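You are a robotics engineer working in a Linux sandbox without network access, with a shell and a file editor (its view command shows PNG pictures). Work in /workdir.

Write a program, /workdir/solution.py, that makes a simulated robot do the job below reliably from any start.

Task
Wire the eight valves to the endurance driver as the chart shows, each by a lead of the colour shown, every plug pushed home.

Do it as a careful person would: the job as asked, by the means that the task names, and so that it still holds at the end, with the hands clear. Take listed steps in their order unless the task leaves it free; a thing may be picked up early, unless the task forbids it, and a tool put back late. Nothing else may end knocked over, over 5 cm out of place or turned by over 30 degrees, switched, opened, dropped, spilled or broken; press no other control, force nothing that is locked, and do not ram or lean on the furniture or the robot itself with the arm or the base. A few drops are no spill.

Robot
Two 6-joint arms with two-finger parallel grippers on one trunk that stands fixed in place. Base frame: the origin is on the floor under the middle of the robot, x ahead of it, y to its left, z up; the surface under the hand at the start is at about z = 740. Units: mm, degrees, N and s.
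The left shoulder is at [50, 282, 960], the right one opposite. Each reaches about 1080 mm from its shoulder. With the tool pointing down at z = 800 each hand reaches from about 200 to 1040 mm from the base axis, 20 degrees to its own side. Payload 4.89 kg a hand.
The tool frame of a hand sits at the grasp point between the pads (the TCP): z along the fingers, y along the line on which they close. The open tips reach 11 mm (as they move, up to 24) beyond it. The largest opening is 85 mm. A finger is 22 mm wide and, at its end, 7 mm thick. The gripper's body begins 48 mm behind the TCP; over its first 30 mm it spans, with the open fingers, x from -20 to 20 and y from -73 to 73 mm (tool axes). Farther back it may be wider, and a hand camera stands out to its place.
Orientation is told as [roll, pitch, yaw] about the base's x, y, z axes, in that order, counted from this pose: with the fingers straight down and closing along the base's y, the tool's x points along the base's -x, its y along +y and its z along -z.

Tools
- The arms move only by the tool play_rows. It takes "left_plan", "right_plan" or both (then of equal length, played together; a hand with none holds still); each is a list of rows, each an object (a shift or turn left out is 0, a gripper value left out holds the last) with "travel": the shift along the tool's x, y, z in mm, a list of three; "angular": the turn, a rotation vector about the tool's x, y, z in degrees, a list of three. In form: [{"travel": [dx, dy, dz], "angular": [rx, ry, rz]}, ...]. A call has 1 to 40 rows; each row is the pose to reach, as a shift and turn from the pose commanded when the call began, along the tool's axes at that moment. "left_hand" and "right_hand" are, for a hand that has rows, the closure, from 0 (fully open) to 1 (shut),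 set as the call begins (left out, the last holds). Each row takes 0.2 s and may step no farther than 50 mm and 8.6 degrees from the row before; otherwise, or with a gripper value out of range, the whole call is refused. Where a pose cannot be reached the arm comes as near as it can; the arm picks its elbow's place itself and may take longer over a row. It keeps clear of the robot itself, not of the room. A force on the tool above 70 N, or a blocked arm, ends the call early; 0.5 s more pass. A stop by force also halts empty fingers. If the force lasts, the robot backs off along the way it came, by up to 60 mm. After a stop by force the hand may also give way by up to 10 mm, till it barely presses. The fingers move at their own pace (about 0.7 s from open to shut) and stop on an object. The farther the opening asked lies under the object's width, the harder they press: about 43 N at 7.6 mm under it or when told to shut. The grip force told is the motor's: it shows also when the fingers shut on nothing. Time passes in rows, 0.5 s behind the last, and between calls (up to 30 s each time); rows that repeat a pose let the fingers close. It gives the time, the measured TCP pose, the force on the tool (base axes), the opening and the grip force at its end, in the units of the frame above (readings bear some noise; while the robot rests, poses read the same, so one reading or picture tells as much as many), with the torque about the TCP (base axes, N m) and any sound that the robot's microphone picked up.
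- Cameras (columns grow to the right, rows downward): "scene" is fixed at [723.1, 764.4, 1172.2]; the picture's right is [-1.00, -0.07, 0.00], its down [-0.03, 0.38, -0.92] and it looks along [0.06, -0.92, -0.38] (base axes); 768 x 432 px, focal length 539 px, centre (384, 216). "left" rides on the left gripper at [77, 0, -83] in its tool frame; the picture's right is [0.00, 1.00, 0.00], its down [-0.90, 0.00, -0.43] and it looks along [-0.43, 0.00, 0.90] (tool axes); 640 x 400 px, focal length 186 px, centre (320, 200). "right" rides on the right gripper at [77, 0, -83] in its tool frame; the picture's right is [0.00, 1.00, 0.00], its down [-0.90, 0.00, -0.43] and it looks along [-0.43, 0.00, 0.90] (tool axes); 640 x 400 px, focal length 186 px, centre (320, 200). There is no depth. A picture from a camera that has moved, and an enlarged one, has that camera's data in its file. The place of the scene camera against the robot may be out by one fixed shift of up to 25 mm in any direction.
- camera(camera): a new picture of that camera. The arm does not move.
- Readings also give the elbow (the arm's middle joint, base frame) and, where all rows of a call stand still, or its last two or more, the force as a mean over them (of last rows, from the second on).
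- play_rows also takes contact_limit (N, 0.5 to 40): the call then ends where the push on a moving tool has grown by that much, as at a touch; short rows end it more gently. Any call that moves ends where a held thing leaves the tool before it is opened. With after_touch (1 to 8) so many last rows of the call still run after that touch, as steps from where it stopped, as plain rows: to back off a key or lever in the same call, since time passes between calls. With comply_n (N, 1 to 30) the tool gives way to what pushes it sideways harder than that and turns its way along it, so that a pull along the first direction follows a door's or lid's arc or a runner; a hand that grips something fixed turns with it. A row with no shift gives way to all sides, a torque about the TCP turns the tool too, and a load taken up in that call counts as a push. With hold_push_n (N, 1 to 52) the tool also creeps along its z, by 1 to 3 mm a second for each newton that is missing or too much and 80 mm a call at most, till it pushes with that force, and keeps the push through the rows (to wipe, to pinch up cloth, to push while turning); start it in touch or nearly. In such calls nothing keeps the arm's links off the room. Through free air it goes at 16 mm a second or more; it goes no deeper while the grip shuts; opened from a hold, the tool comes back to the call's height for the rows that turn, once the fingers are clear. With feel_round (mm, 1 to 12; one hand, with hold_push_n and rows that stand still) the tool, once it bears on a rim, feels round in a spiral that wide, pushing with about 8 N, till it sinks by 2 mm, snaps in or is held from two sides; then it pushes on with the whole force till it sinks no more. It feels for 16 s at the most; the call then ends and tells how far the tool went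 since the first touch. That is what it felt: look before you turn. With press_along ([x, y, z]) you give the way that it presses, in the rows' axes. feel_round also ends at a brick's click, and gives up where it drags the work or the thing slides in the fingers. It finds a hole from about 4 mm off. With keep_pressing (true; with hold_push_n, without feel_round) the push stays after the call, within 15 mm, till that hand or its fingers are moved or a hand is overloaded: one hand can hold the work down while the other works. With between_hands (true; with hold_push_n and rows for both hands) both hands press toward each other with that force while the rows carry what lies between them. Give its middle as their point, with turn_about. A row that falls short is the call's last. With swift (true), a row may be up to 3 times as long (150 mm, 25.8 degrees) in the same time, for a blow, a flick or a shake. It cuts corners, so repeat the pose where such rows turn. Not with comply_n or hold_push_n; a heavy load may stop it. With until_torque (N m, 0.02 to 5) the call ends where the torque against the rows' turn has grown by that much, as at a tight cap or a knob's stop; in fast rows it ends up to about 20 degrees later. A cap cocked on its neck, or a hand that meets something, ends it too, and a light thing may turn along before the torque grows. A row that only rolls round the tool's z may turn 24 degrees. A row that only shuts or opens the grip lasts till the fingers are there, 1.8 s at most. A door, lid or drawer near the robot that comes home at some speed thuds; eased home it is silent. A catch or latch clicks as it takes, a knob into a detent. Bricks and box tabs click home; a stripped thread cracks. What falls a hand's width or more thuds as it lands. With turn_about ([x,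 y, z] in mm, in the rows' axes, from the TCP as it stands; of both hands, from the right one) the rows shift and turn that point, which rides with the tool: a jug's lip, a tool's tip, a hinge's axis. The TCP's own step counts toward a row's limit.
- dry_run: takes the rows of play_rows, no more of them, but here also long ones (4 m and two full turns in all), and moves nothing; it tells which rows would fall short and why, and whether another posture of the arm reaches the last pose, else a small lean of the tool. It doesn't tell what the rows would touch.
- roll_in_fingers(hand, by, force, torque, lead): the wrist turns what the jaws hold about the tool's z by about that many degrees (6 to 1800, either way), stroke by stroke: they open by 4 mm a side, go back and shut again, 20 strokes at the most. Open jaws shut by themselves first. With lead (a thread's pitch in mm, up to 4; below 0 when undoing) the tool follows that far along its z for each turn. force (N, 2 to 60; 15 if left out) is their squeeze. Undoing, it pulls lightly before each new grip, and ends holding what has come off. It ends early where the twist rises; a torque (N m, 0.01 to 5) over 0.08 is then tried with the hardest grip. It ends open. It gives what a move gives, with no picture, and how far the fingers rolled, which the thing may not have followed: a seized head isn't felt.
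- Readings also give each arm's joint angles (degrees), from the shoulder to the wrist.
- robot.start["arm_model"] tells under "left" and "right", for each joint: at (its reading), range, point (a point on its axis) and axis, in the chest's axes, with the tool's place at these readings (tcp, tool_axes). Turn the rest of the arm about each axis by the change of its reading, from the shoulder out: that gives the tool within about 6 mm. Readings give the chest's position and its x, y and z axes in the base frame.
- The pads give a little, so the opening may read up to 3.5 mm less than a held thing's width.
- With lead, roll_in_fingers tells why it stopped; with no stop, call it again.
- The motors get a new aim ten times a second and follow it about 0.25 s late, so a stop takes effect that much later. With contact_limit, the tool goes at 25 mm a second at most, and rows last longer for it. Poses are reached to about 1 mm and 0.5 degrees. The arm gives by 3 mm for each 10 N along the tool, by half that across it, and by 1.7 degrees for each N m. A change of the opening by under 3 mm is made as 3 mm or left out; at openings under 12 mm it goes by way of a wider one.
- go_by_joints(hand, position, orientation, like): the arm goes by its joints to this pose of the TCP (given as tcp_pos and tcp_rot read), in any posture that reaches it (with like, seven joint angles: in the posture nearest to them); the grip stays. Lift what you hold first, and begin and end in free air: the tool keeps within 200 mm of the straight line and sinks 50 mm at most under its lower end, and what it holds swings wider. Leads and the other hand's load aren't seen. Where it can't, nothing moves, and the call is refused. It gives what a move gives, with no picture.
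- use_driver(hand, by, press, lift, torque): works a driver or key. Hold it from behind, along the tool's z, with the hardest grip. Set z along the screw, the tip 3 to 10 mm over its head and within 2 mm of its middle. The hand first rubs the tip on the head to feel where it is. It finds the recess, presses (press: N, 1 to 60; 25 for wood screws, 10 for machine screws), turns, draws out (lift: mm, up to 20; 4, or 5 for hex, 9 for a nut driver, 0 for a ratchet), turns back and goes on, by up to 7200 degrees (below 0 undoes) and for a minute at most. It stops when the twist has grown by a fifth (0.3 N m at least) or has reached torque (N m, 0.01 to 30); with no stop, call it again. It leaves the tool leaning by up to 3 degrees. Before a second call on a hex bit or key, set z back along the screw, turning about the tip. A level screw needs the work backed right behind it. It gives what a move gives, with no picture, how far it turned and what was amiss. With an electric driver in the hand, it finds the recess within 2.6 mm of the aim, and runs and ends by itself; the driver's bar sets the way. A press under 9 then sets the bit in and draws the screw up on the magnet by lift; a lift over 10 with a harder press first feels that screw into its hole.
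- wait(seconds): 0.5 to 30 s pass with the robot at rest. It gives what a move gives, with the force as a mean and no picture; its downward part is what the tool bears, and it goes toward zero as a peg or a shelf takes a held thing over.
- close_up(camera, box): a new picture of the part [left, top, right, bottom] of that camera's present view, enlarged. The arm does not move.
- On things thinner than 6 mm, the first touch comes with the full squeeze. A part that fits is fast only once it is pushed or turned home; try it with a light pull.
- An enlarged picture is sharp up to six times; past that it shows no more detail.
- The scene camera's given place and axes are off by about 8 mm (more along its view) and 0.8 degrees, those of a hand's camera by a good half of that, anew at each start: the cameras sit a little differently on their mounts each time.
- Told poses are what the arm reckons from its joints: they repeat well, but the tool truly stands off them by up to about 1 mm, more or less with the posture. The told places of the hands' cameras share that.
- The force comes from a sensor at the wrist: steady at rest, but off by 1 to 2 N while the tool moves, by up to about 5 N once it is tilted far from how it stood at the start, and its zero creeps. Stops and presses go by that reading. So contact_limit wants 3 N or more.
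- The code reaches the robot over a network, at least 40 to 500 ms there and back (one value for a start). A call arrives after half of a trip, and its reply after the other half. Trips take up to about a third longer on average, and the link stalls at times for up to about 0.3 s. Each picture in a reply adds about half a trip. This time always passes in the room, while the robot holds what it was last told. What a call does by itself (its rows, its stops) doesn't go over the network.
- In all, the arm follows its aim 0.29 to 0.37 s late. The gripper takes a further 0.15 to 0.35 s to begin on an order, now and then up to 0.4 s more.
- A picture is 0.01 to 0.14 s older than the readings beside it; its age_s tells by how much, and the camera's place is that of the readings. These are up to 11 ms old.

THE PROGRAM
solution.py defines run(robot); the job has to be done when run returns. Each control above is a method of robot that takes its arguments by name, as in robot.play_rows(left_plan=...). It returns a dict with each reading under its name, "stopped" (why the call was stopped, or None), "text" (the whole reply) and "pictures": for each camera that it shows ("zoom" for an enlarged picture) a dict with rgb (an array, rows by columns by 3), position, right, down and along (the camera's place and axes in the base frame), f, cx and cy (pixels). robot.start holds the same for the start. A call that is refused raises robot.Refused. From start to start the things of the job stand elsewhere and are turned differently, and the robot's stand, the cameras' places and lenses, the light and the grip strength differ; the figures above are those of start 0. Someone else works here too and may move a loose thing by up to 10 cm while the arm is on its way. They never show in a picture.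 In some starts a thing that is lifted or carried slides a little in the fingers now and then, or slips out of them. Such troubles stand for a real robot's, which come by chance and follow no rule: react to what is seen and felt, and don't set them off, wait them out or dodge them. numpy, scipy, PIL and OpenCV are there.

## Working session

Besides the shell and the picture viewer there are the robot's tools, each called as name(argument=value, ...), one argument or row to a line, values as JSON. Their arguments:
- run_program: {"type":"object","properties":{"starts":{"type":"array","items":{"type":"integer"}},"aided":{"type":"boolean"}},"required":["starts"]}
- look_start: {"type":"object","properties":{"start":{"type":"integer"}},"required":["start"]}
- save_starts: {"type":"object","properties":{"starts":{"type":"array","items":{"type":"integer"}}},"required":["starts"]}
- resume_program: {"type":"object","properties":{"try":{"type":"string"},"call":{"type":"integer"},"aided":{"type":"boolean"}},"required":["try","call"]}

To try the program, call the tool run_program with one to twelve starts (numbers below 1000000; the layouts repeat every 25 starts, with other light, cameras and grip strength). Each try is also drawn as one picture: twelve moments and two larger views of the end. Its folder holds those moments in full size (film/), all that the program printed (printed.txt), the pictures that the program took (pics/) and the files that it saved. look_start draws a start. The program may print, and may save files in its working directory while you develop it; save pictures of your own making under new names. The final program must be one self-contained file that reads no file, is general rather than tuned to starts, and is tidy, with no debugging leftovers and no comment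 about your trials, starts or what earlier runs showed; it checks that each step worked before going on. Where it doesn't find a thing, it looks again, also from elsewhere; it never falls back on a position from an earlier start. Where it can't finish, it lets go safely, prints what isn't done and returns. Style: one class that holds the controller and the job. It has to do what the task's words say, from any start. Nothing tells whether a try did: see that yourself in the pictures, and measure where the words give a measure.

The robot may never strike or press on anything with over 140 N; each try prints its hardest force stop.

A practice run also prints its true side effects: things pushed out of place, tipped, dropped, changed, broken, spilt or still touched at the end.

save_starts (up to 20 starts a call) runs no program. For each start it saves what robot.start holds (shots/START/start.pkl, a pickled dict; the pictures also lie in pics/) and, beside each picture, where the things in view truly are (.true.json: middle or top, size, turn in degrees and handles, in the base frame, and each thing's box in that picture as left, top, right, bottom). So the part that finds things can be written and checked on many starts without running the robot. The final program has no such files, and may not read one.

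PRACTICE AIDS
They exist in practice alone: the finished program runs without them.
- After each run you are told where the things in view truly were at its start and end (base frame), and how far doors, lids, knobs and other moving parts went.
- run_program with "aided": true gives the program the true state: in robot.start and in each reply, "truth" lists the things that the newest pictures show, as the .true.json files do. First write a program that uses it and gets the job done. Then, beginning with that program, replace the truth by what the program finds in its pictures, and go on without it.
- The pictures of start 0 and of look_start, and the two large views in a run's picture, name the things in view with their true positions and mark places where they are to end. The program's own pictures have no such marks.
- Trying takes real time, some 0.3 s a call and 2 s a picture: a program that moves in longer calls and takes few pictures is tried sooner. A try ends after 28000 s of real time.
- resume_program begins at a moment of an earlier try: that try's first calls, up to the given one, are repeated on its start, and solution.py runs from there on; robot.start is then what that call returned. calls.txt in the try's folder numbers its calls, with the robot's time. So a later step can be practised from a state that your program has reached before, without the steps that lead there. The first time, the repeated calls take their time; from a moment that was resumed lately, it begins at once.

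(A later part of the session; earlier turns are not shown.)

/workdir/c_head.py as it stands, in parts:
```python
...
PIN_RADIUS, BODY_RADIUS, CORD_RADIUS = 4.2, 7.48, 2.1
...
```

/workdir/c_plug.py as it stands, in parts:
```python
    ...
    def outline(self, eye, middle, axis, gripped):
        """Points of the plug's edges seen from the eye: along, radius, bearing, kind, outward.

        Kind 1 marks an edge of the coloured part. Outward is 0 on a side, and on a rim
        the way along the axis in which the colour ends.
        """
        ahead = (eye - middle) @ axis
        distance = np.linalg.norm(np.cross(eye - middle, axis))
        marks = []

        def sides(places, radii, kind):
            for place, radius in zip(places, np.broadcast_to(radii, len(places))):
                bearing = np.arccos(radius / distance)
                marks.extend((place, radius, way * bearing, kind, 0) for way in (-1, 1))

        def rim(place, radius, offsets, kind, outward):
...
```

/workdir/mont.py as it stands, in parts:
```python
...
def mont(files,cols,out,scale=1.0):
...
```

```bash
cd /workdir && cat c_pick.py
```

```text
    # Picking a lead off the table

    def cord_spots(self, view, plugs, corner, size):
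        """The places within a rectangle of the table where a cord shows."""
        grid = np.mgrid[0:size[0]:1.0, 0:size[1]:1.0].reshape(2, -1).T + corner
        points = np.column_stack([grid, np.full(len(grid), self.table + 3)])
        pixels = self.project(view, points)
        paint = np.maximum(*[self.sample(self.coloured(view, colour), pixels)
                             for colour in COLOURS])
        points = points[(paint > 0.5) & self.in_picture(view, pixels)]
        for plug in plugs:
            for along, radius in ((-8, 10.5), (-2, 10.5), (4, 10.5), (10, 10), (16, 6.5), (21, 5)):
                sight = plug["middle"] + along * plug["axis"] - view["place"]
                rays = self.unit(points - view["place"])
                points = points[np.linalg.norm(np.cross(rays, sight), axis=1) > radius]
        return points

    def cord_of(self, view, plug):
        """Follows the cord from its plug: length from the plug's middle, place and direction."""
        way = self.unit(plug["axis"] * [1, 1, 0])
        point = plug["middle"] + SLEEVE_END * plug["axis"]
        bends = self.turn(np.arange(-30, 31, 3)[:, None] * Z)
        track = [point]
        for height in (6, 5, 4, 3, 2.5, 2.5, 2.5, 2.5, 2.5):
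            ahead = point + 9 * bends @ way
            ahead[:, 2] = self.table + height
            paint = self.sample(self.coloured(view, plug["colour"]), self.project(view, ahead))
            if paint.max() < 0.5 or paint.mean() > 0.75:
                break
            point = paint @ ahead / paint.sum()
            way = self.unit((point - track[-1]) * [1, 1, 0])
            track.append(point)
        return [(SLEEVE_END + 9 * step, track[step],
                 self.unit((track[step + 1] - track[step - 1]) * [1, 1, 0]))
                for step in range(2, len(track) - 1)]

    def outline_on_table(self, plug):
        lengths = np.linspace(PIN_END, SLEEVE_END, 18)
        radii = np.interp(lengths, [COLLAR_END - 3, COLLAR_END, BODY_REAR, BODY_REAR + 3],
                          [PIN_RADIUS, BODY_RADIUS, BODY_RADIUS, PIN_RADIUS])
        return np.concatenate([plug["middle"] + np.outer(lengths, plug["axis"])
                               + np.outer(way * radii, np.cross(Z, plug["axis"]))
                               for way in (-1, 0, 1)])

    def holds_in(self, view, corner, size, step):
        """The places on the plugs and cords in a rectangle, with the room on each side."""
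        plugs = [plug for plug in self.lying_plugs(view, corner, size, step) if plug["fit"] > 0.35]
        spots = self.cord_spots(view, plugs, corner - 40, np.add(size, 80))
        self.show(view, plugs)
        holds = []
        for plug in plugs:
            way = self.unit(plug["axis"] * [1, 1, 0])
            places = [(along, plug["middle"] + along * way, way) for along in (0, -7, 5)]
            others = [self.outline_on_table(other) for other in plugs if other is not plug]
            for along, point, way in places + self.cord_of(view, plug):
                radius = BODY_RADIUS if along < BODY_REAR else CORD_RADIUS
                frame = np.array([way, np.cross(Z, way)]).T
                cords = (spots - point) @ frame
                near = np.concatenate([cords[np.abs(cords[:, 1]) > 4.5],
                                       *[(other - point) @ frame for other in others]])
                near = near[np.abs(near[:, 0]) < 13, 1]
                room = [np.min(side * near[side * near > 0], initial=40) - radius
                        for side in (-1, 1)]
                holds.append({"plug": plug, "along": along, "point": point, "way": way,
                              "radius": radius, "room": np.array(room)})
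        return holds

    def plan_pick(self, hand, hold):
        """The most upright grip on the hold with its cost, or None if it is out of reach."""
        gaps = np.clip((hold["room"] - FINGER_THICKNESS) / 2, 1.5, 5.5)
        point = hold["point"] + np.cross(Z, hold["way"]) * (gaps[1] - gaps[0]) / 2
        bearing = np.degrees(np.arctan2(hold["way"][1], hold["way"][0]))
        heading = (bearing + 90) % 180 - 90
        back = self.to_rig(point)[0]
        on_cord = hold["radius"] == CORD_RADIUS
        by_rig = back - 100 * np.cos(np.radians(heading)) < 45
        for pitch in (-15, -10, -5, 0, -20) if by_rig else (0, 5, -5, 10, -10, 15, 20, 25):
            axes = self.attitude(heading, pitch)
            tip = np.array([*point[:2], self.table + 0.8 + 11 * abs(np.sin(np.radians(pitch)))])
            place = tip - FINGER_END * axes[:, 2]
            if all(self.reachable(hand, place + Z * up, axes) for up in (0, 70)):
                cost = (5 * max(0, 15 - hold["room"].min()) + (0.3 + 1.5 * on_cord) * abs(pitch)
                        + 0.1 * abs(bearing) + 0.05 * back - 0.02 * SIDE[hand] * point[1]
                        + 0.2 * abs(hold["along"]) + 10 * on_cord
                        + 40 * max(0, 0.9 - hold["plug"]["score"])
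                        + sum(25 for miss in self.missed if np.linalg.norm(miss - point) < 12))
                return dict(hold, hand=hand, cost=cost, place=place, axes=axes, heading=heading,
                            pitch=pitch, opening=2 * hold["radius"] + gaps.sum())
        return None

    def best_pick(self, holds, hands):
        wanted = {link[2] for link in self.links}
        plans = [self.plan_pick(hand, hold) for hold in holds for hand in hands
                 if hold["plug"]["colour"] in wanted]
        return min(filter(None, plans), key=lambda plan: plan["cost"], default=None)

    def survey(self):
        """Looks over the table, from several places if need be, for the lead to take next."""
        for back, aside, height, width in ((150, 230, 320, 520), (130, 330, 380, 720),
                                           (190, 130, 260, 400)):
            self.travel(self.both(back, aside, height, 0, 10), openings=dict.fromkeys(HANDS, 0))
            holds = []
            for hand in HANDS:
                view = self.look_at(hand, self.on_rig(220, SIDE[hand] * aside, 0), 0.42 * width)
                corner = self.on_rig(52, (SIDE[hand] - 1) / 2 * width - 20, 0)[:2]
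                holds += self.holds_in(view, corner, [340, width + 40], 2.5)
            plan = self.best_pick(holds, HANDS)
            if plan:
                return plan
        raise Trouble("no free lead is within reach")

    def hover(self, plan):
        """Looks at the planned hold from close by and plans the grip anew."""
        hand, other = plan["hand"], OTHER[plan["hand"]]
        self.note("survey " + self.brief_plan(plan))
        aside = max(330, 330 - SIDE[hand] * self.to_rig(plan["place"])[1])
        above = plan["place"] + 230 * Z, self.attitude(plan["heading"], plan["pitch"] + 20)
        clear = self.on_rig(30, SIDE[other] * aside, 370), self.attitude(0, 20)
        self.travel({hand: [above, (plan["place"] + 60 * Z, plan["axes"])], other: [clear]},
                    openings={hand: 60}, rest=1)
        middle = (plan["point"] + plan["plug"]["middle"]) / 2
        holds = self.holds_in(self.look_at(hand, middle, 75), middle[:2] - 70, [140, 140], 2.0)
        plan = self.best_pick([hold for hold in holds
                               if np.linalg.norm(hold["point"] - plan["point"]) < 25], [hand])
        if plan is None:
            raise Trouble("the lead is no longer there")
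        self.note("hover " + self.brief_plan(plan))
        return plan

    def grasp(self, plan):
        hand, place, axes, width = plan["hand"], plan["place"], plan["axes"], 2 * plan["radius"]
        self.travel({hand: [(place + 45 * Z, axes)]}, openings={hand: plan["opening"]}, rest=2)
        self.travel({hand: [(place + 18 * Z, axes)]}, speed=70)
        self.glide({hand: [(place, axes)]}, speed=25, ramp=0.2, contact_limit=8)
        self.note(f"down {self.pose(hand)[0] - place} {self.state['stopped']}")
        if self.pose(hand)[0][2] > place[2] + 3:
            raise Trouble("a finger landed on something")
        self.grip(hand, 0)
        self.note(f"width {self.opening(hand)}")
        if not max(EMPTY, width - 4) < self.opening(hand) < width + 1.5:
            self.grip(hand, plan["opening"] + 2)
            raise Trouble("the fingers did not close on the lead alone")
        self.held[hand] = {"colour": plan["plug"]["colour"], "along": plan["along"],
                           "middle": (plan["point"] - place) @ axes, "axis": plan["way"] @ axes,
                           "ready": False}

    def pick(self):
        """Takes one end of a lead, chooses a link of its colour and lifts it until it hangs."""
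        plan = self.survey()
        try:
            plan = self.hover(plan)
            self.grasp(plan)
        except Trouble:
            self.missed.append(plan["point"])
            raise
        self.missed = []
        colours = [colour for _, _, colour in self.links]
        self.links.insert(0, self.links.pop(colours.index(plan["plug"]["colour"])))
        high = plan["place"] + 400 * Z, self.attitude(plan["heading"], plan["pitch"] + 45)
        self.travel({plan["hand"]: [(plan["place"] + 100 * Z, plan["axes"]), high]},
                    speed=120, ramp=1.2)
        self.snap("lifted")
```

```bash
cd /workdir && cat c_job.py
```

```text
    # Handing over

    @staticmethod
    def ideal_hold(colour=None):
        return {"colour": colour, "middle": HOLD_PLACE, "axis": HOLD_AXIS, "along": 0,
                "ready": False}

    def holding_pose(self, heading, middle, axis, plug):
        """The tool's pose that puts a plug held thus at the middle and along the axis."""
        axes = self.attitude(heading, HOLD_PITCH)
        axes = Rotation.align_vectors([axis], [axes @ plug["axis"]])[0].as_matrix() @ axes
        return middle - axes @ plug["middle"], axes

    def station(self, hand, aside, height):
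        """A place over the free table, straight ahead of the robot."""
        return np.array([self.on_rig(125, 0, 0)[0], SIDE[hand] * aside, self.table + height])

    def offering(self, hand):
        """The tool's axes with which the cord leaves the held plug upward, toward the other hand.

        A cord that falls to that side is not twisted once the plugs stand side by side.
        """
        tail = self.held[hand]["axis"]
        pitch = 60 if tail[0] > 0 else 72 + 0.6 * np.degrees(np.arctan2(tail[2], -tail[0]))
        return (self.turn(X * SIDE[hand] * 20)
                @ self.attitude(-SIDE[hand] * 25, np.clip(pitch, 45, 75)))

    def hanging_offset(self, hand):
        """Where the free plug hangs from the offering hand."""
        plug, axes = self.held[hand], self.offering(hand)
        tail = axes @ plug["axis"]
        return (axes @ plug["middle"] + 45 * self.unit(tail * [1, 1, 0])
                - (333 - 45 * tail[2] - plug["along"]) * Z)

    def hang_from(self, hand):
        """Lets the lead hang from this hand alone."""
        other, place = OTHER[hand], self.aim[hand][0]
        offset, axes = self.hanging_offset(hand), self.offering(hand)
        high = self.station(hand, abs(offset[1]), CATCH_HEIGHT - offset[2])
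        high = next((high - drop * Z for drop in range(0, 100, 10)
                     if self.reachable(hand, high - drop * Z, axes)), high - 100 * Z)
        if other not in self.held:
            self.travel({hand: [(place + max(0, high[2] - 150 - place[2]) * Z, axes), (high, axes)]},
                        speed=120, ramp=1.2)
            return
        if place[2] < self.aim[other][0][2] + 200:
            low = self.holding_pose(-SIDE[other] * 25, high + offset + 10 * Z, Z, self.held[other])
            self.travel({hand: [(self.station(hand, 105, 440), axes), (high, axes)],
                         other: [(self.station(other, 105, 440), self.offering(other)), low]},
                        speed=120)
        del self.held[other]
        self.grip(other, 70)

    def sight_hanging(self, hand, plug, spreads):
        for spread in spreads:
            view = self.look_at(hand, plug["middle"], spread + 30)
            found = self.hanging_plug(view, plug["colour"], plug["middle"], spread)
            self.show(view, [found])
            self.note(f"hanging {self.brief(found)}")
            if found:
                return found
        raise Trouble("the hanging plug is not in sight")

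    def await_rest(self, hand, plug, spreads, calm):
        """Watches the hanging plug until it swings by less than calm."""
        for _ in range(8):
            seen = [self.sight_hanging(hand, plug, spreads) for _ in range(3)]
            plug = dict(plug, middle=np.mean([one["middle"] for one in seen], 0),
                        axis=self.unit(np.mean([one["axis"] for one in seen], 0)))
            swing = np.ptp([one["middle"] for one in seen], axis=0).max()
            if swing < calm:
                break
            self.state = self.robot.wait(seconds=float(np.clip(2.5 * np.log(swing / 2), 1, 8)))
        return plug

    def catch(self, hand):
        """Takes the plug that hangs from the other hand."""
        other, heading = OTHER[hand], -SIDE[hand] * (25, 25, 50, 5)[self.setbacks % 4]
        hold = self.ideal_hold(self.held[other]["colour"])
        plug = dict(hold, middle=self.aim[other][0] + self.hanging_offset(other), axis=Z)
        ahead = self.turn(Z * heading) @ X

        def before(distance, lean):
            slant = np.cross(Z, plug["axis"])
            axis = self.turn(self.unit(slant) * min(lean, self.angle(Z, plug["axis"]))) @ Z
            return {hand: [self.holding_pose(heading, plug["middle"] - distance * ahead, axis, hold)]}

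        self.travel(before(130, 0), openings={hand: 70}, rest=1)
        plug = self.await_rest(hand, plug, (80, 80, 130, 130), 25)
        self.travel(before(55, 15), rest=1)
        plug = self.await_rest(hand, plug, (35, 60, 60), 4)
        self.travel(before(0, 32), speed=100, rest=1)
        expected, plug = plug["middle"], self.sight_hanging(hand, plug, (15, 35))
        if np.linalg.norm(plug["middle"] - expected) > 3:
            self.travel(before(0, 32), speed=50, rest=1)
        self.grip(hand, 0)
        if self.opening(hand) < EMPTY:
            raise Trouble("the fingers missed the hanging plug")
        self.held[hand] = hold
        self.measure_held(hand)

    def measure_held(self, hand):
        """Measures how the plug sits between the pads; it must sit well enough to go home."""
        plug = self.held[hand]
        plug["ready"] = False
        place, axes = self.pose(hand)
        camera = self.view_in_tool(hand)
        for radius in (30, 42):
            view = self.look_at(hand, place + axes @ (plug["middle"] - 5 * plug["axis"]), radius)
            view.update(place=camera["place"], axes=camera["axes"])
            found = self.gripped_plug(view, plug)
            self.show(view, [found], True)
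            self.note(f"held {hand} {self.brief(found)} width {self.opening(hand)}")
            if (found and 12 < self.opening(hand) < 16.5
                    and np.linalg.norm(found["middle"] - HOLD_PLACE) < 7
                    and self.angle(found["axis"], self.turn(-6 * Y) @ HOLD_AXIS) < 18):
                plug.update(middle=found["middle"], axis=found["axis"], ready=True)
                return
        raise Trouble("the plug sits badly in the fingers")

    # Plugging in

    def seat_pose(self, hand, socket, back, left, height, lean=0.0, swivel=0.0):
        """The pose that holds the face of the plug's collar so far from the socket."""
        frame = self.turn(Z * self.rig[1])
        middle = self.sockets[hand][socket] + frame @ [back, left, height - COLLAR_END]
        heading = self.rig[1] - SIDE[hand] * 15 * (socket in DRIVER) + swivel
        return self.holding_pose(heading, middle, frame @ self.turn(Y * lean) @ Z,
                                 self.held.get(hand, self.ideal_hold()))

    def push(self, hand, socket, back, left, swivel):
        """Pushes the plug down and tries it with a light pull; tells whether it is home."""
        def pose(height):
            return self.seat_pose(hand, socket, back, left, height, swivel=swivel)

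        def press(height):
            self.glide({hand: [pose(height)]}, speed=15, ramp=0.2)
            self.note(f"push {socket} {back} {left} {height:.1f}: off {self.pose(hand)[0] - home} F {self.force(hand) - zero} {'snap' in self.state['text']}")
            return self.pose(hand)[0][2] - home[2]

        self.travel({hand: [pose(13.5)]}, speed=50, rest=1)
        zero, home = self.force(hand), self.seat_pose(hand, socket, 0, 0, 0, swivel=swivel)[0]
        for height in (3, -7, -11):
            short = press(height)
            if "snap" in self.state["text"] and short < 2.5:
                offset = self.pose(hand)[0] - home
                if press(short + 1.5) < short + 1.1:
                    self.sockets[hand] += 0.4 * np.clip(offset, -1.5, 1.5)
                    return True
                break
            if short > 8.7 or self.force(hand)[2] - zero[2] > 26 or self.state["stopped"]:
                break
        self.travel({hand: [pose(16)]}, speed=30, ramp=0.2)
        return False

    def sweep(self, hand, socket, swivel):
        """Comes down anew and brushes any cord off the socket with the plug's pin."""
        self.travel({hand: [self.seat_pose(hand, socket, back, 0, height, swivel=swivel)
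                            for back, height in ((0, 60), (-12, 60), (-12, 12.8))]}, speed=60)
        self.travel({hand: [self.seat_pose(hand, socket, 8, 0, 12.8, swivel=swivel)]},
                    speed=30, ramp=0.2)

    def plug_in(self, hand, socket):
        self.travel({hand: [self.seat_pose(hand, socket, 0, 0, 55)]}, speed=80)
        self.show(self.look_at(hand, self.sockets[hand][socket], 45), [])
        self.measure_held(hand)
        turned = 0
        for back, left, swivel in ((0, 0, 0), (-1.5, 0, 0), (1.5, 0, 0), (0, 0, 15), (0, 1.5, 15),
                                   (0, -1.5, 15), (0, 0, -15), (-3, 0, -15), (3, 0, -15)):
            if swivel != turned:
                self.sweep(hand, socket, swivel)
                turned = swivel
            if self.push(hand, socket, back, left, swivel):
                self.plugged.add(socket)
                del self.held[hand]
                self.grip(hand, 23)
                self.withdraw(hand)
                return
            self.measure_held(hand)
        self.held[hand]["ready"] = False
        raise Trouble("the plug does not go home")

    def withdraw(self, hand):
        """Draws the open fingers back from a seated plug and moves the hand out of the way."""
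        place, axes = self.aim[hand]
        clear = place - 140 * axes[:, 2]
        self.travel({hand: [(clear, axes)]}, speed=100)
        self.travel({hand: [(clear + 60 * SIDE[hand] * Y + 60 * Z, axes),
                            (clear + 120 * SIDE[hand] * Y + 170 * Z, axes)]})

    def plug_valve(self, hand, link):
        """Brings both ends down leaning back, so that the cord falls behind the sockets."""
        other, (channel, valve, _) = OTHER[hand], link
        self.travel({one: [(self.station(one, 105, 380),
                            self.attitude(-SIDE[one] * 15, HOLD_PITCH - CARRY_LEAN))]
                     for one in HANDS}, speed=120)
        for one in HANDS:
            self.measure_held(one)
        self.snap("carry")
        aside = ROW_PLACES[valve] - ROW_PLACES[channel] + SIDE[other] * 180
        self.travel({hand: [self.seat_pose(hand, valve, 60, 0, 150, CARRY_LEAN),
                            self.seat_pose(hand, valve, 30, 0, 95)],
                     other: [self.seat_pose(other, channel, 110, aside, height, CARRY_LEAN)
                             for height in (165, 120)]}, speed=120)
        self.plug_in(hand, valve)

    def plug_driver(self, hand, link):
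        self.travel({hand: [self.seat_pose(hand, link[0], 60, 0, 95, CARRY_LEAN / 2)]}, speed=100)
        self.plug_in(hand, link[0])

    def unplug(self, hand, socket, colour):
        """Takes a seated end out again, so that the lead's other end can be caught anew."""
        other = OTHER[hand]
        if other in self.held:
            self.raise_held(170)
            place = self.sockets[hand][socket] + [110, SIDE[other] * 180, 135]
            self.travel({other: [(place, self.aim[other][1])]}, speed=100)
        else:
            self.stand_aside(other, self.sockets[hand][socket])
        place, axes = self.seat_pose(hand, socket, 0, 0, 0)
        clear = place - 120 * axes[:, 2]
        self.travel({hand: [(clear + 150 * Z, axes), (clear, axes)]}, openings={hand: 24})
        self.travel({hand: [(place - 25 * axes[:, 2], axes)]}, speed=100)
        if not self.glide({hand: [(place, axes)]}, speed=25, ramp=0.2, contact_limit=10):
            raise Trouble("the fingers do not get round the seated plug")
        self.grip(hand, 0)
        if self.opening(hand) > 16.5:
            self.grip(hand, 24)
            raise Trouble("the fingers did not close on the plug alone")
        self.plugged.remove(socket)
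        if self.opening(hand) < 12:
            self.grip(hand, 24)
            raise Trouble("the seated plug is gone")
        self.held[hand] = dict(self.ideal_hold(colour), ready=True)
        self.travel({hand: [(place + 25 * Z, axes)]}, speed=15, ramp=0.2)
        self.raise_held(250 if other in self.held else 430)
        self.snap("unplugged")

    def inspect(self):
        """Looks whether all plugs still sit; a link with a loose end is opened again."""
        doubtful = set(self.plugged)
        for back, aside, height, pitch in ((-110, 170, 290, 40), (-150, 120, 230, 55),
                                           (-80, 240, 250, 35)):
            self.travel(self.both(back, aside, height, 0, pitch), rest=1)
            for hand in HANDS:
                view = self.look_at(hand, self.on_rig(0, SIDE[hand] * 170, 75), 130)
                self.show(view, [])
                self.note("seated " + str({socket: round(float(self.seated_share(view, self.sockets[hand][socket])), 2) for socket in sorted(doubtful) if SIDE[hand] * ROW_PLACES[socket] > 0}))
                doubtful -= {socket for socket in doubtful
                             if self.seated_share(view, self.sockets[hand][socket]) > 0.7}
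            if not doubtful:
                break
        self.plugged -= doubtful
        self.inspected = True
        self.snap("done")
        loose = [link for link in self.wired if doubtful & set(link[:2])]
        if loose:
            self.links = sorted(loose, key=lambda link: doubtful >= set(link[:2])) + self.links
            self.wired = [link for link in self.wired if link not in loose]
            raise Trouble("a plug has come out")

    # Recovering

    def retreat(self, hand):
        """Takes an empty hand that is down at the work away along its fingers, then up."""
        place, axes = self.aim[hand]
        if place[2] < self.table + 220:
            heading = np.degrees(np.arctan2(-axes[0, 1], axes[1, 1]))
            clear = place - 130 * axes[:, 2] if axes[2, 2] > -0.85 else place + 90 * Z
            self.glide({hand: [(clear, axes)]}, speed=100)
            self.travel({hand: [(np.array([*clear[:2], self.table + 290]),
                                 self.attitude(heading, 35))]})

    def stand_aside(self, hand, point):
        """Moves an empty hand well to its own side of the point."""
        aside = max(300, 330 + SIDE[hand] * self.to_rig(point)[1])
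        self.travel({hand: [(self.on_rig(-40, SIDE[hand] * aside, 330), self.attitude(0, 35))]})

    def raise_held(self, height):
        """Takes the holding hands up together; stops if the lead has caught on something."""
        lift = max(self.table + height - self.aim[hand][0][2] for hand in self.held)
        if lift > 10:
            self.travel({hand: [(self.aim[hand][0] + lift * Z, self.aim[hand][1])]
                         for hand in self.held}, speed=25, contact_limit=25)

    def set_down(self):
        """Lays the held lead on the free table and lets go of it."""
        if len(self.held) == 2:
            self.hang_from(max(HANDS, key=lambda hand: self.aim[hand][0][2]))
        for hand in list(self.held):
            tethered = self.plugged & set(self.links[0][:2])
            left = self.to_rig(self.aim[hand][0])[1]
            self.stand_aside(OTHER[hand], self.aim[hand][0])
            over = self.on_rig(110 if tethered else 170, left, 190 if tethered else 330)
            down = self.on_rig(130 if tethered else 170, left + SIDE[hand] * 150 * (not tethered), 50)
            self.travel({hand: [(over, self.attitude(0, 35)), (down, self.attitude(0, 5))]},
                        speed=100)
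            del self.held[hand]
            self.grip(hand, 50)
            self.retreat(hand)

    def regroup(self):
        """After a setback: notes what each hand still holds and takes the hands off the work."""
        self.state = self.robot.wait(seconds=1.5)
        self.aim = {hand: self.pose(hand) for hand in HANDS}
        held, self.held = self.held, {}
        for hand, plug in held.items():
            self.grip(hand, 0)
            plug["ready"] &= self.opening(hand) > 12
        self.held = {hand: plug for hand, plug in held.items() if self.opening(hand) > EMPTY}
        self.note(f"regroup {[self.opening(hand) for hand in HANDS]} {list(self.held)}")
        empty = [hand for hand in HANDS if hand not in self.held]
        for hand in empty:
            self.retreat(hand)
        if self.held and not self.plugged & set(self.links[0][:2]):
            for hand in empty:
                self.stand_aside(hand, self.aim[OTHER[hand]][0])
            self.raise_held(430 if empty else 200)

    # The whole job

    def step(self):
        """Does the next stage of the first open link."""
        link = channel, valve, colour = self.links[0]
        outer, inner = HANDS if valve < channel else HANDS[::-1]
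        ready = [hand for hand in self.held if self.held[hand]["ready"]]
        self.note(f"STEP {link} held {list(self.held)} ready {ready} plugged {sorted(self.plugged)}")
        if {channel, valve} <= self.plugged:
            self.wired.append(self.links.pop(0))
            self.inspected = False
        elif valve in self.plugged and inner in ready:
            self.plug_driver(inner, link)
        elif valve in self.plugged:
            self.unplug(outer, valve, colour)
        elif channel in self.plugged:
            self.unplug(inner, channel, colour)
        elif len(ready) == 2:
            self.plug_valve(outer, link)
        elif self.held:
            holder = max(ready or self.held, key=lambda hand: self.aim[hand][0][2])
            self.hang_from(holder)
            self.catch(OTHER[holder])
        else:
            self.pick()

    def wire_all(self):
        """Works through the links. A lead that keeps causing setbacks is laid down and taken anew."""
        total, shaken = 0, False
        while (self.links or not self.inspected) and total < 24:
            try:
                if shaken:
                    self.regroup()
                    if self.setbacks % 5 == 0:
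                        self.set_down()
                    shaken = False
                self.mark()
                if self.inspected:
                    self.step()
                else:
                    self.inspect()
                    self.setbacks = 0
            except (Trouble, self.robot.Refused) as trouble:
                self.note(f"TROUBLE {trouble} {[self.opening(hand) for hand in HANDS]}")
                self.snap("trouble")
                total, self.setbacks, shaken = total + 1, self.setbacks + 1, True
```

```bash
cd /workdir && cat c_rig.py c_chart.py c_dev.py c_run.py c_exp.py; cat t15.py off.py mont.py
```

```text
    # The sockets

    def spot_rig(self, views):
        """The middle and heading of the socket row, and how many of its white labels show."""
        step = 2.0
        depths, widths = np.arange(450, 1000, step), np.arange(-700, 700, step)
        marks = {}
        for height in np.unique(LABEL_HEIGHTS):
            marks[height] = np.zeros((len(depths), len(widths)), np.float32)
            for view in views:
                plan = np.log(20 + np.maximum(0, self.flatten(
                    view, view["rgb"].min(2), Z * (self.table + height),
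                    depths[:, None] * X, widths[:, None] * Y)))
                sides = [np.roll(cv2.blur(plan, size), shift, axis)
                         for axis, size in enumerate([(7, 2), (2, 7)]) for shift in (-6, 6)]
                contrast = cv2.blur(plan, (7, 7)) - np.max(sides, 0)
                marks[height] = np.maximum(marks[height], np.clip(4 * contrast - 0.2, 0, 1))
            marks[height] = cv2.blur(cv2.dilate(marks[height], np.ones((3, 3))), (3, 3))
        best = (-1.0, None, None)
        for heading in np.arange(-15.0, 15.1, 0.5):
            offsets = np.stack([LABEL_DEPTHS, ROW_PLACES], 1) @ self.turn(Z * heading)[:2, :2].T
            count = sum(np.roll(marks[height], -np.round(offset / step).astype(int), (0, 1))
                        for height, offset in zip(LABEL_HEIGHTS, offsets))
            row, column = np.unravel_index(count.argmax(), count.shape)
            if count[row, column] > best[0]:
                best = (count[row, column], np.array([depths[row], widths[column]]), heading)
        return best

    def ring_middle(self, view, guess, reach):
        """The middle of the concentric rings of a socket near the guess, or None."""
        step, radius = 0.25, 10.5
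        grid = np.arange(-radius - reach, radius + reach + step / 2, step)
        corners = guess + (radius + 2) * np.array([X + Y, X - Y, Y - X, -X - Y])
        if not self.in_picture(view, self.project(view, corners)).all():
            return None
        patch = self.flatten(view, self.grey(view), guess, grid[:, None] * X, grid[:, None] * Y)
        patch = np.log(np.maximum(patch, 0) + 20)
        slope = cv2.Sobel(patch, cv2.CV_32F, 0, 1) + 1j * cv2.Sobel(patch, cv2.CV_32F, 1, 0)
        strength = np.abs(slope) + 1e-6
        near = np.arange(-radius, radius + step / 2, step)
        spoke = near[:, None] + 1j * near[None] + 1e-6
        weight = ((np.abs(spoke) > 3) & (np.abs(spoke) < radius)) / np.abs(spoke)

        def spread(field, kernel):
            return cv2.matchTemplate(field.astype(np.float32), kernel.astype(np.float32),
                                     cv2.TM_CCORR)

        field, kernel = slope ** 2 / strength, weight * (spoke / np.abs(spoke)) ** 2
        radial = spread(field.real, kernel.real) + spread(field.imag, kernel.imag)
        row, column = np.unravel_index(radial.argmax(), radial.shape)
        if (min(row, column) < 1 or max(row, column) > len(radial) - 2
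                or radial[row, column] < 0.7 * spread(strength, weight)[row, column]):
            return None
        shift = np.array([row + self.crest(radial[row - 1:row + 2, column]),
                          column + self.crest(radial[row, column - 1:column + 2])])
        return guess + [*(shift * step - reach), 0]

    @staticmethod
    def crest(three):
        """Where a parabola through three values peaks, from the middle one."""
        bend = np.minimum(three[0] - 2 * three[1] + three[2], -1e-9)
        return np.clip(0.5 * (three[0] - three[2]) / bend, -1, 1)

    def socket_row(self, values):
        """The sockets for a row's x, y, z and heading, and a shift of each valve bank."""
        points = np.stack([np.zeros(16), ROW_PLACES, ROW_HEIGHTS], 1)
        points[:4] += values[4:7]
        points[12:] += values[7:10]
        return values[:3] + points @ self.turn(Z * values[3]).T

    def calibrate(self, hand, views):
        """Fits the camera's seat on its mount and the sockets to the uncorrected views."""
        middle, heading = self.rig
        start = np.array([*middle, self.table, heading] + [0.0] * 12)
        leeway = np.array([20, 20, 10, 3] + [1] * 6 + [5] * 3 + [0.7] * 3)
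        values, sights = start, []

        def misfit(trial):
            sockets = self.socket_row(trial)
            moved = [self.remounted(view, trial[10:]) for view in views]
            errors = [self.project(moved[number], sockets[socket]) - pixel
                      for number, socket, pixel in sights]
            return np.concatenate([*errors, 0.2 * (trial - start) / leeway])

        for reach in (13, 8, 3):
            sights = []
            for number, view in enumerate(views):
                moved = self.remounted(view, values[10:])
                for socket, guess in enumerate(self.socket_row(values)):
                    found = self.ring_middle(moved, guess, reach)
                    if found is not None:
                        sights.append((number, socket, self.project(moved, found)))
            if len(sights) < 8:
                return False
            fit = least_squares(misfit, values, loss="cauchy", f_scale=max(0.3, reach / 6))
            values = fit.x
        good = np.linalg.norm(fit.fun[:2 * len(sights)].reshape(-1, 2), axis=1) < 0.8
        counts = np.bincount([sight[0] for sight, ok in zip(sights, good) if ok])
        self.note(f"{hand}: {good.sum()}/{len(good)} {counts} {values.round(2)}")
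        if good.sum() < 24 or (counts >= 3).sum() < 4:
            return False
        self.mount_error[hand], self.sockets[hand] = values[10:], self.socket_row(values)
        return True

    # The chart

    def chart_bars(self, view):
        """The coloured bars on white: colour, left end and right end. The picture is upside down."""
        light = view["rgb"].min(2)
        bars = []
        for colour in COLOURS:
            count, parts = cv2.connectedComponents((self.tint(view, colour) > 0.4).astype(np.uint8))
            for part in np.flatnonzero(np.bincount(parts.ravel())[1:] > 50) + 1:
                pixels = np.argwhere(parts == part)[:, ::-1]
                middle = pixels.mean(0)
                variances, ways = np.linalg.eigh(np.cov(pixels.T))
                width, length = np.sqrt(12 * variances)
                way = ways[:, 1] * np.sign(ways[0, 1])
                beside = np.array([middle + along * length * way + across * width * ways[:, 0]
                                   for along in (-0.4, 0.4) for across in (-1.3, 1.3)])
                if (4 < length / width < 16 and len(pixels) > 0.85 * width * length and way[0] > 0.8
                        and np.median(self.sample(light, beside)) > 1.5 * light[parts == part].mean()):
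                    bars.append((colour, middle + way * length / 2, middle - way * length / 2))
        return bars

    @staticmethod
    def glyph_shape(ink):
        """The ink scaled to fill a square, as a vector of length one."""
        left, top, width, height = cv2.boundingRect(ink.astype(np.uint8))
        shape = cv2.resize(ink[top:top + height, left:left + width].astype(np.float32), (20, 20),
                           interpolation=cv2.INTER_AREA)
        shape = cv2.GaussianBlur(shape, (0, 0), 1.0).ravel()
        return (shape - shape.mean()) / (np.linalg.norm(shape - shape.mean()) + 1e-9)

    def glyph_at(self, view, middle, rightward, downward):
        """The shape of the dark sign in a parallelogram of the picture."""
        grid = np.linspace(-0.5, 0.5, 64)
        patch = self.sample(view["rgb"].max(2),
                            middle + grid[:, None, None] * downward + grid[:, None] * rightward)
        _, parts = cv2.connectedComponents(
            (patch < np.mean(np.percentile(patch, (3, 80)))).astype(np.uint8))
        inner = np.bincount(parts[14:50, 14:50].ravel(), minlength=2)
        return self.glyph_shape(parts == 1 + inner[1:].argmax())

    def read_signs(self, shapes, signs):
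        """Which of the signs each shape is, each used once, or None if one fits badly."""
        models = []
        for sign in signs:
            ink = np.zeros((120, 120), np.uint8)
            cv2.putText(ink, sign, (20, 100), cv2.FONT_HERSHEY_SIMPLEX, 3.5, 1, 13)
            if sign == "1":
                cv2.line(ink, (40, 100), (76, 100), 1, 11)
            models.append(self.glyph_shape(ink))
        likeness = np.array(shapes) @ np.array(models).T
        rows, choice = linear_sum_assignment(likeness, maximize=True)
        self.likeness = likeness
        return choice if likeness[rows, choice].min() > 0.5 else None

    def links_in(self, view):
        """The chart's rows as driver socket, valve socket and colour, or None."""
        bars = self.chart_bars(view)
        ends = np.array([bar[1:] for bar in bars]).reshape(-1, 2, 2)
        lengths = np.linalg.norm(ends[:, 0] - ends[:, 1], axis=1)
        gaps = np.linalg.norm(ends[:, None] - ends, axis=3).max(2) + 1e6 * np.eye(len(bars))
        rows = [row for row in range(len(bars)) if gaps[row].min() < 0.9 * lengths[row]]
        if len(rows) != len(DRIVER):
            return None
        shapes = [[], []]
        for row in rows:
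            rightward = ends[row, 1] - ends[row, 0]
            for side, outward in enumerate((-1, 1)):
                downward = ends[gaps[row].argmin(), side] - ends[row, side]
                shapes[side].append(self.glyph_at(
                    view, ends[row, side] + 0.22 * outward * rightward, 0.56 * rightward,
                    -1.15 * np.sign(downward[1]) * downward))
        channels = self.read_signs(shapes[0], "12345678")
        self.l0 = self.likeness
        valves = self.read_signs(shapes[1], "ABCDEFGH")
        if channels is None or valves is None:
            return None
        return sorted((DRIVER[channel], VALVES[valve], bars[row][0])
                      for channel, valve, row in zip(channels, valves, rows))

    def read_chart(self):
        """Reads the chart until two pictures agree."""
        readings = []
        for back, aside, height, radius in ((90, 140, 330, 200), (40, 170, 380, 260),
                                            (110, 200, 300, 300), (60, 140, 430, 400)):
            self.travel(self.both(back, aside, height, -12, 62))
            for hand in HANDS:
                view = self.look_at(hand, self.on_rig(440, 0, 240), radius)
                links = self.links_in(view)
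                self.show(view, [])
                self.note(f"chart {links}")
                if links and links in readings:
                    self.links = sorted(links, key=lambda link: abs(ROW_PLACES[link[0]]
                                                                    - ROW_PLACES[link[1]]))
                    return
                readings.append(links)
        raise Trouble("the chart cannot be read")


    # DEV
    def note(self, text):
        with open("log.txt", "a") as f:
            f.write(f"[{self.state['clock']:.0f} c{self.robot.calls} s{getattr(self, 'shown', 0)}] " + text.replace("np.float64", "").replace("array", "") + "\n")

    def show(self, view, plugs, gripped=False):
        import pickle
        self.shown = getattr(self, "shown", 0) + 1
        im = np.ascontiguousarray(view["rgb"][:, :, ::-1].astype(np.uint8))
        for p in plugs:
            if p is None:
                continue
            mk = self.outline(view["place"], p["middle"], p["axis"], gripped)
            for (u, v), kk in zip(self.project(view, self.outline_points(view["place"], p["middle"], p["axis"], mk)), mk[:, 3]):
                cv2.circle(im, (int(u * 16), int(v * 16)), 14, (0, 0, 255) if kk else (0, 255, 0), -1, cv2.LINE_AA, 4)
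        cv2.putText(im, f"{self.shown} t{self.state['clock']:.0f}", (5, 18), 0, 0.6, (255, 0, 255), 2)
        cv2.imwrite(f"s{self.shown:03d}.jpg", im)
        pickle.dump(({k: (v.astype(np.uint8) if k == "rgb" else v) for k, v in view.items() if k in ("rgb", "f", "centre", "place", "axes")}, plugs), open(f"s{self.shown:03d}.pkl", "wb"))

    def snap(self, name):
        self.snapped = getattr(self, "snapped", 0) + 1
        im = self.robot.camera(camera="scene")["pictures"]["scene"]["rgb"][:, :, ::-1].copy()
        cv2.putText(im, f"{name} t{self.state['clock']:.0f}", (5, 18), 0, 0.6, (255, 0, 255), 2)
        cv2.imwrite(f"n{self.snapped:03d}_{name}.jpg", im)

    def mark(self):
        checkpoint(self)

    def brief_plan(self, p):
        return f"{p['hand']} cost {p['cost']:.1f} along {p['along']} at {p['point']} hd {p['heading']:.0f} pitch {p['pitch']} room {p['room']} open {p['opening']:.1f} {self.brief(p['plug'])}"

    def brief(self, p):
        if p is None:
            return "None"
        return f"{p['colour']} {p['middle']} {p['axis']} tip {p['middle'] + PIN_END * p['axis']} s{p.get('score', 0):.2f} f{p.get('fit', 0):.2f}"


class Counted:
    """Counts calls and stores the controller's state, so that a try can be resumed."""

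    def __init__(self, robot):
        self.real, self.start, self.calls, self.owner = robot, robot.start, 0, None
        self.Refused = robot.Refused

    def __getattr__(self, name):
        def call(**options):
            self.calls += 1
            reply = getattr(self.real, name)(**options)
            heard = [l for l in str(reply.get("text", "")).split("\n") if "heard" in l and l != "heard: snap"]
            if heard:
                open("log.txt", "a").write(f"[{reply.get('clock', 0):.0f} c{self.calls} s0] SOUND {heard}\n")
            return reply
        return call


def dev_controller(robot):
    import glob, pickle
    np.set_printoptions(precision=2, suppress=True, linewidth=200)
    proxy = Counted(robot)
    if robot.start.get("clock", 1) == 0:
        return Wiring(proxy)
    name = glob.glob("/workdir/runs/" + open("/workdir/resume.txt").read().strip() + "*.pkl")[0]
    saved, calls = pickle.load(open(name, "rb"))
    W = Wiring(proxy) if False else Wiring.__new__(Wiring)
    W.__dict__.update(saved, robot=proxy)
    for h in HANDS:
        W.start["pictures"][h]["rgb"] = np.zeros((400, 640, 3), np.uint8)
    proxy.calls = calls
    print("resumed from", name, np.subtract(saved["state"]["left_tcp_pos"], robot.start.get("left_tcp_pos", 0)))
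    return W


def checkpoint(W):
    import pickle
    saved = {k: v for k, v in W.__dict__.items() if k != "robot"}
    saved["start"] = dict(W.start, pictures={h: dict(W.start["pictures"][h], rgb=np.broadcast_to(np.uint8(0), (400, 640, 3)).shape) for h in HANDS})
    saved["state"] = {k: v for k, v in W.state.items() if k != "pictures"}
    pickle.dump((saved, W.robot.calls), open(f"ck_{W.robot.calls:04d}_t{W.state['clock']:.1f}.pkl", "wb"))


def run(robot):
    W = dev_controller(robot)
    if not W.links and not W.wired:
        W.find_rig()
        W.measure_sockets()
        W.read_chart()
    W.wire_all()
    print("left", W.links, "troubles", open("log.txt").read().count("TROUBLE"))


def run(robot):
    W = dev_controller(robot)
    hand, socket = "left", 10
    W.travel({hand: [W.seat_pose(hand, socket, 60, 0, 95)]}, speed=100)
    W.travel({hand: [W.seat_pose(hand, socket, 0, 0, 55)]}, speed=80)
    W.travel({hand: [W.seat_pose(hand, socket, 0, 0, 13.5)]}, speed=50, rest=1)
    zero, home = W.force(hand), W.seat_pose(hand, socket, 0, 0, 0)[0]
    def go(h):
        W.glide({hand: [W.seat_pose(hand, socket, 0, 0, h)]}, speed=15, ramp=0.2)
        W.note(f"{h}: off {W.pose(hand)[0] - home} F {W.force(hand) - zero} {[l for l in W.state['text'].split(chr(10)) if 'heard' in l]}")
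    for h in (3, -3, -7, -10):
        go(h)
    W.show(W.look_at(hand, W.sockets[hand][socket] + 10 * Z, 35), [])
    W.travel({"right": [(W.on_rig(-30, -260, 170), W.attitude(70, 50))]})
    W.show(W.look_at("right", W.sockets["right"][socket] + 10 * Z, 35), [])
    for h in (-13, -16, -19):
        go(h)
    W.show(W.look_at("right", W.sockets["right"][socket] + 10 * Z, 35), [])
    for h in (0, 1, 2, 3, 4, 5, 6, 7, 8, 9, 10, 12, 14):
        go(h)
    print(open("log.txt").read())
import re,glob,sys,numpy as np
np.set_printoptions(precision=1,suppress=True,linewidth=200)
def vec(s): return np.array(s.split(),float)
rows=[]
for d in sorted(glob.glob(f'runs/{sys.argv[1]}_start*')):
    L=open(d+'/log.txt').read().split('\n')
    for a,b in zip(L,L[1:]):
        m=re.match(r'\[(\d+) c\d+ s(\d+)\] hanging (\w+) \[(.*?)\] \[(.*?)\].* f(\S+)',a); n=re.match(r'.*held (\w+) \w+ \[(.*?)\] \[(.*?)\].* f(\S+) width (\S+)',b)
        if m and n:
            e=vec(n[2])-eval(sys.argv[2]); ax=vec(m[5])
            rows.append((d[-7:],m[1],m[2],n[1],m[3],e[[0,2]],np.degrees(np.arccos(min(1,ax[2]))),ax[:2],m[6],n[4]))
E=np.array([np.linalg.norm(r[5]) for r in rows]); print(len(E),np.percentile(E,[50,75,90,95]))
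for r in rows:
    if np.linalg.norm(r[5])>2.5: print(*r)
print(np.percentile([r[6] for r in rows],[10,50,75,90,99]))
import pickle,glob,types,numpy as np,cv2,time,sys
from mont import mont
np.set_printoptions(precision=2,suppress=True,linewidth=200)
def core(parts=None):
    import os
    src=''.join(open(f'/workdir/c_{p}.py').read() for p in (parts or open('/workdir/parts').read().split()+['dev']))
    m={}; exec(compile(src,'core','exec'),m); return m
def load(f): return pickle.load(open(f,'rb'))
def pic(f): return list(load(f)['pictures'].values())[-1]
def make(m,start):
    r=types.SimpleNamespace(start=load(f'/workdir/shots/{start%25}/start.pkl')); return m['Wiring'](r)
def draw(W,view,plugs,gripped=False,im=None,k=1):
    if im is None:
        im=np.ascontiguousarray(view['rgb'][:,:,::-1].astype(np.uint8)); im=cv2.resize(im,None,fx=k,fy=k,interpolation=cv2.INTER_CUBIC)
    for p in plugs:
        if p is None: continue
        mk=W.outline(view['place'],p['middle'],p['axis'],gripped)
        for (u,v),kk in zip((W.project(view,W.outline_points(view['place'],p['middle'],p['axis'],mk))+0.5)*k-0.5,mk[:,3]):
            cv2.circle(im,(int(u*16),int(v*16)),14,(0,0,255) if kk else (0,255,0),-1,cv2.LINE_AA,4)
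    return im
import cv2,numpy as np,sys
def mont(files,cols,out,scale=1.0):
    ims=[cv2.imread(f) if isinstance(f,str) else f for f in files]
    ims=[cv2.resize(i,None,fx=scale,fy=scale,interpolation=cv2.INTER_AREA if scale<1 else cv2.INTER_CUBIC) for i in ims]
    h=max(i.shape[0] for i in ims);w=max(i.shape[1] for i in ims)
    rows=(len(ims)+cols-1)//cols
    M=np.zeros((rows*h,cols*w,3),np.uint8)
    for k,i in enumerate(ims):
        if i.ndim==2: i=cv2.cvtColor(i,cv2.COLOR_GRAY2BGR)
        M[k//cols*h:k//cols*h+i.shape[0],k%cols*w:k%cols*w+i.shape[1]]=i
    cv2.imwrite(out,M)
```

```bash
cd /workdir && for s in 0 3 4 7 8 9; do echo == $s; grep -E "TROUBLE|seated" runs/016_start$s/log.txt | cut -c1-220; done; ls runs/016_start0 | grep -E "^n" | head -50
```

```text
== 0
[126 c92 s31] seated {3: 0.98, 6: 0.97}
[126 c93 s32] seated {}
[235 c164 s61] seated {3: 0.99, 6: 0.98}
[235 c165 s62] seated {9: 1.0, 12: 1.0}
[345 c236 s91] seated {1: 1.0, 3: 0.98, 4: 1.0, 6: 0.95}
[345 c237 s92] seated {9: 1.0, 12: 1.0}
[447 c304 s118] seated {1: 1.0, 3: 0.95, 4: 1.0, 6: 0.92}
[447 c305 s119] seated {9: 1.0, 11: 1.0, 12: 1.0, 14: 1.0}
[549 c373 s145] seated {1: 1.0, 3: 0.95, 4: 1.0, 6: 0.86}
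[549 c374 s146] seated {9: 1.0, 11: 1.0, 12: 1.0, 13: 0.89, 14: 1.0}
[651 c441 s172] seated {0: 1.0, 1: 1.0, 3: 0.97, 4: 1.0, 5: 0.96, 6: 0.8}
[651 c442 s173] seated {9: 1.0, 11: 1.0, 12: 1.0, 13: 0.87, 14: 1.0}
[770 c517 s205] seated {0: 1.0, 1: 1.0, 2: 1.0, 3: 0.99, 4: 1.0, 5: 0.98, 6: 0.85, 7: 1.0}
[770 c518 s206] seated {9: 1.0, 11: 1.0, 12: 1.0, 13: 0.89, 14: 1.0}
[881 c589 s235] seated {0: 1.0, 1: 1.0, 2: 1.0, 3: 0.98, 4: 1.0, 5: 0.96, 6: 0.87, 7: 1.0}
[881 c590 s236] seated {9: 1.0, 10: 1.0, 11: 1.0, 12: 1.0, 13: 0.82, 14: 1.0, 15: 1.0}
== 3
[137 c91 s31] seated {3: 1.0, 6: 1.0}
[137 c92 s32] seated {}
[242 c159 s58] seated {3: 1.0, 6: 1.0}
[242 c160 s59] seated {9: 1.0, 12: 1.0}
[346 c227 s85] seated {1: 1.0, 3: 1.0, 4: 1.0, 6: 1.0}
[346 c228 s86] seated {9: 1.0, 12: 1.0}
[450 c295 s112] seated {1: 1.0, 2: 1.0, 3: 1.0, 4: 1.0, 6: 0.77, 7: 1.0}
[450 c296 s113] seated {9: 1.0, 12: 1.0}
[571 c371 s143] seated {1: 1.0, 2: 1.0, 3: 1.0, 4: 1.0, 6: 0.77, 7: 1.0}
[571 c372 s144] seated {9: 1.0, 11: 1.0, 12: 1.0, 14: 1.0}
[588 c383 s147] TROUBLE the lead slipped out of the fingers [0.0, 0.0]
[736 c474 s182] seated {1: 1.0, 2: 1.0, 3: 1.0, 4: 1.0, 6: 0.79, 7: 1.0}
[736 c475 s183] seated {9: 1.0, 10: 1.0, 11: 1.0, 12: 1.0, 14: 1.0, 15: 1.0}
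[840 c542 s209] seated {1: 1.0, 2: 1.0, 3: 1.0, 4: 1.0, 6: 0.86, 7: 1.0}
[840 c543 s210] seated {9: 1.0, 10: 1.0, 11: 0.99, 12: 1.0, 13: 1.0, 14: 1.0, 15: 1.0}
[853 c552 s213] TROUBLE a finger landed on something [22.0, 0.0]
== 4
[157 c96 s34] seated {}
[157 c97 s35] seated {9: 1.0, 12: 1.0}
[275 c164 s61] seated {3: 1.0, 6: 1.0}
[275 c165 s62] seated {9: 1.0, 12: 1.0}
[395 c233 s89] seated {3: 1.0, 6: 1.0}
[395 c234 s90] seated {9: 1.0, 11: 1.0, 12: 1.0, 14: 1.0}
[533 c309 s122] seated {1: 1.0, 3: 1.0, 4: 1.0, 6: 1.0}
[533 c310 s123] seated {9: 1.0, 11: 0.99, 12: 1.0, 14: 1.0}
== 7
[134 c87 s28] seated {3: 1.0, 6: 1.0}
[134 c88 s29] seated {}
[243 c155 s55] seated {3: 1.0, 6: 1.0}
[243 c156 s56] seated {11: 1.0, 14: 1.0}
[352 c223 s82] seated {3: 1.0, 6: 1.0}
[352 c224 s83] seated {9: 1.0, 11: 1.0, 12: 1.0, 14: 1.0}
[475 c299 s115] seated {3: 1.0, 6: 1.0}
[475 c300 s116] seated {9: 1.0, 11: 1.0, 12: 1.0, 13: 1.0, 14: 1.0}
== 8
[126 c100 s33] seated {3: 1.0, 6: 1.0}
[126 c101 s34] seated {}
[219 c168 s60] seated {3: 1.0, 6: 1.0}
[219 c169 s61] seated {9: 1.0, 12: 1.0}
[342 c248 s96] seated {3: 1.0, 6: 1.0}
[342 c249 s97] seated {9: 1.0, 11: 1.0, 12: 1.0, 14: 1.0}
[436 c316 s123] seated {1: 1.0, 3: 1.0, 4: 1.0, 6: 1.0}
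[436 c317 s124] seated {9: 1.0, 11: 1.0, 12: 1.0, 14: 1.0}
[539 c393 s153] seated {1: 1.0, 3: 1.0, 4: 1.0, 6: 1.0}
[539 c394 s154] seated {9: 1.0, 11: 1.0, 12: 1.0, 13: 1.0, 14: 1.0}
[643 c465 s183] seated {0: 1.0, 1: 1.0, 3: 1.0, 4: 1.0, 5: 1.0, 6: 0.99}
[643 c466 s184] seated {9: 1.0, 11: 1.0, 12: 1.0, 13: 1.0, 14: 1.0}
[742 c537 s213] seated {0: 1.0, 1: 1.0, 2: 1.0, 3: 1.0, 4: 1.0, 5: 1.0, 6: 1.0, 7: 1.0}
[742 c538 s214] seated {9: 1.0, 11: 1.0, 12: 1.0, 13: 1.0, 14: 1.0}
[778 c564 s225] TROUBLE the lead slipped out of the fingers [0.0, 13.9]
[880 c633 s254] seated {0: 1.0, 1: 1.0, 2: 1.0, 3: 1.0, 4: 1.0, 5: 1.0, 6: 1.0, 7: 1.0}
[880 c634 s255] seated {9: 1.0, 10: 1.0, 11: 1.0, 12: 1.0, 13: 1.0, 14: 1.0, 15: 1.0}
== 9
[128 c87 s28] seated {3: 1.0, 6: 1.0}
[128 c88 s29] seated {}
[254 c163 s61] seated {3: 1.0, 6: 1.0}
[254 c164 s62] seated {9: 1.0, 12: 1.0}
[369 c235 s91] seated {3: 1.0, 6: 1.0}
[369 c236 s92] seated {9: 1.0, 11: 1.0, 12: 1.0, 14: 1.0}
n001_lifted.jpg
n002_carry.jpg
n003_done.jpg
n004_lifted.jpg
n005_carry.jpg
n006_done.jpg
n007_lifted.jpg
n008_carry.jpg
n009_done.jpg
n010_lifted.jpg
n011_carry.jpg
n012_done.jpg
n013_lifted.jpg
n014_carry.jpg
n015_done.jpg
n016_lifted.jpg
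n017_carry.jpg
n018_done.jpg
n019_lifted.jpg
n020_carry.jpg
n021_done.jpg
n022_lifted.jpg
n023_carry.jpg
n024_done.jpg
```

```bash
cd /workdir && python - <<'E'
import re
s=open('c_plug.py').read()
s=s.replace("distance = np.linalg.norm(np.cross(eye - middle, axis))","distance = max(np.linalg.norm(np.cross(eye - middle, axis)), 2 * BODY_RADIUS)")
open('c_plug.py','w').write(s)
from mont import mont
import glob,cv2
fs=sorted(glob.glob('runs/016_start0/n*_carry.jpg')+glob.glob('runs/016_start0/n*_done.jpg'))
ims=[cv2.imread(f) for f in fs]
mont(ims[:8],2,'v/a.png',1.0); mont(ims[8:],2,'v/b.png',1.0)
E
```

```text
(no output)
```

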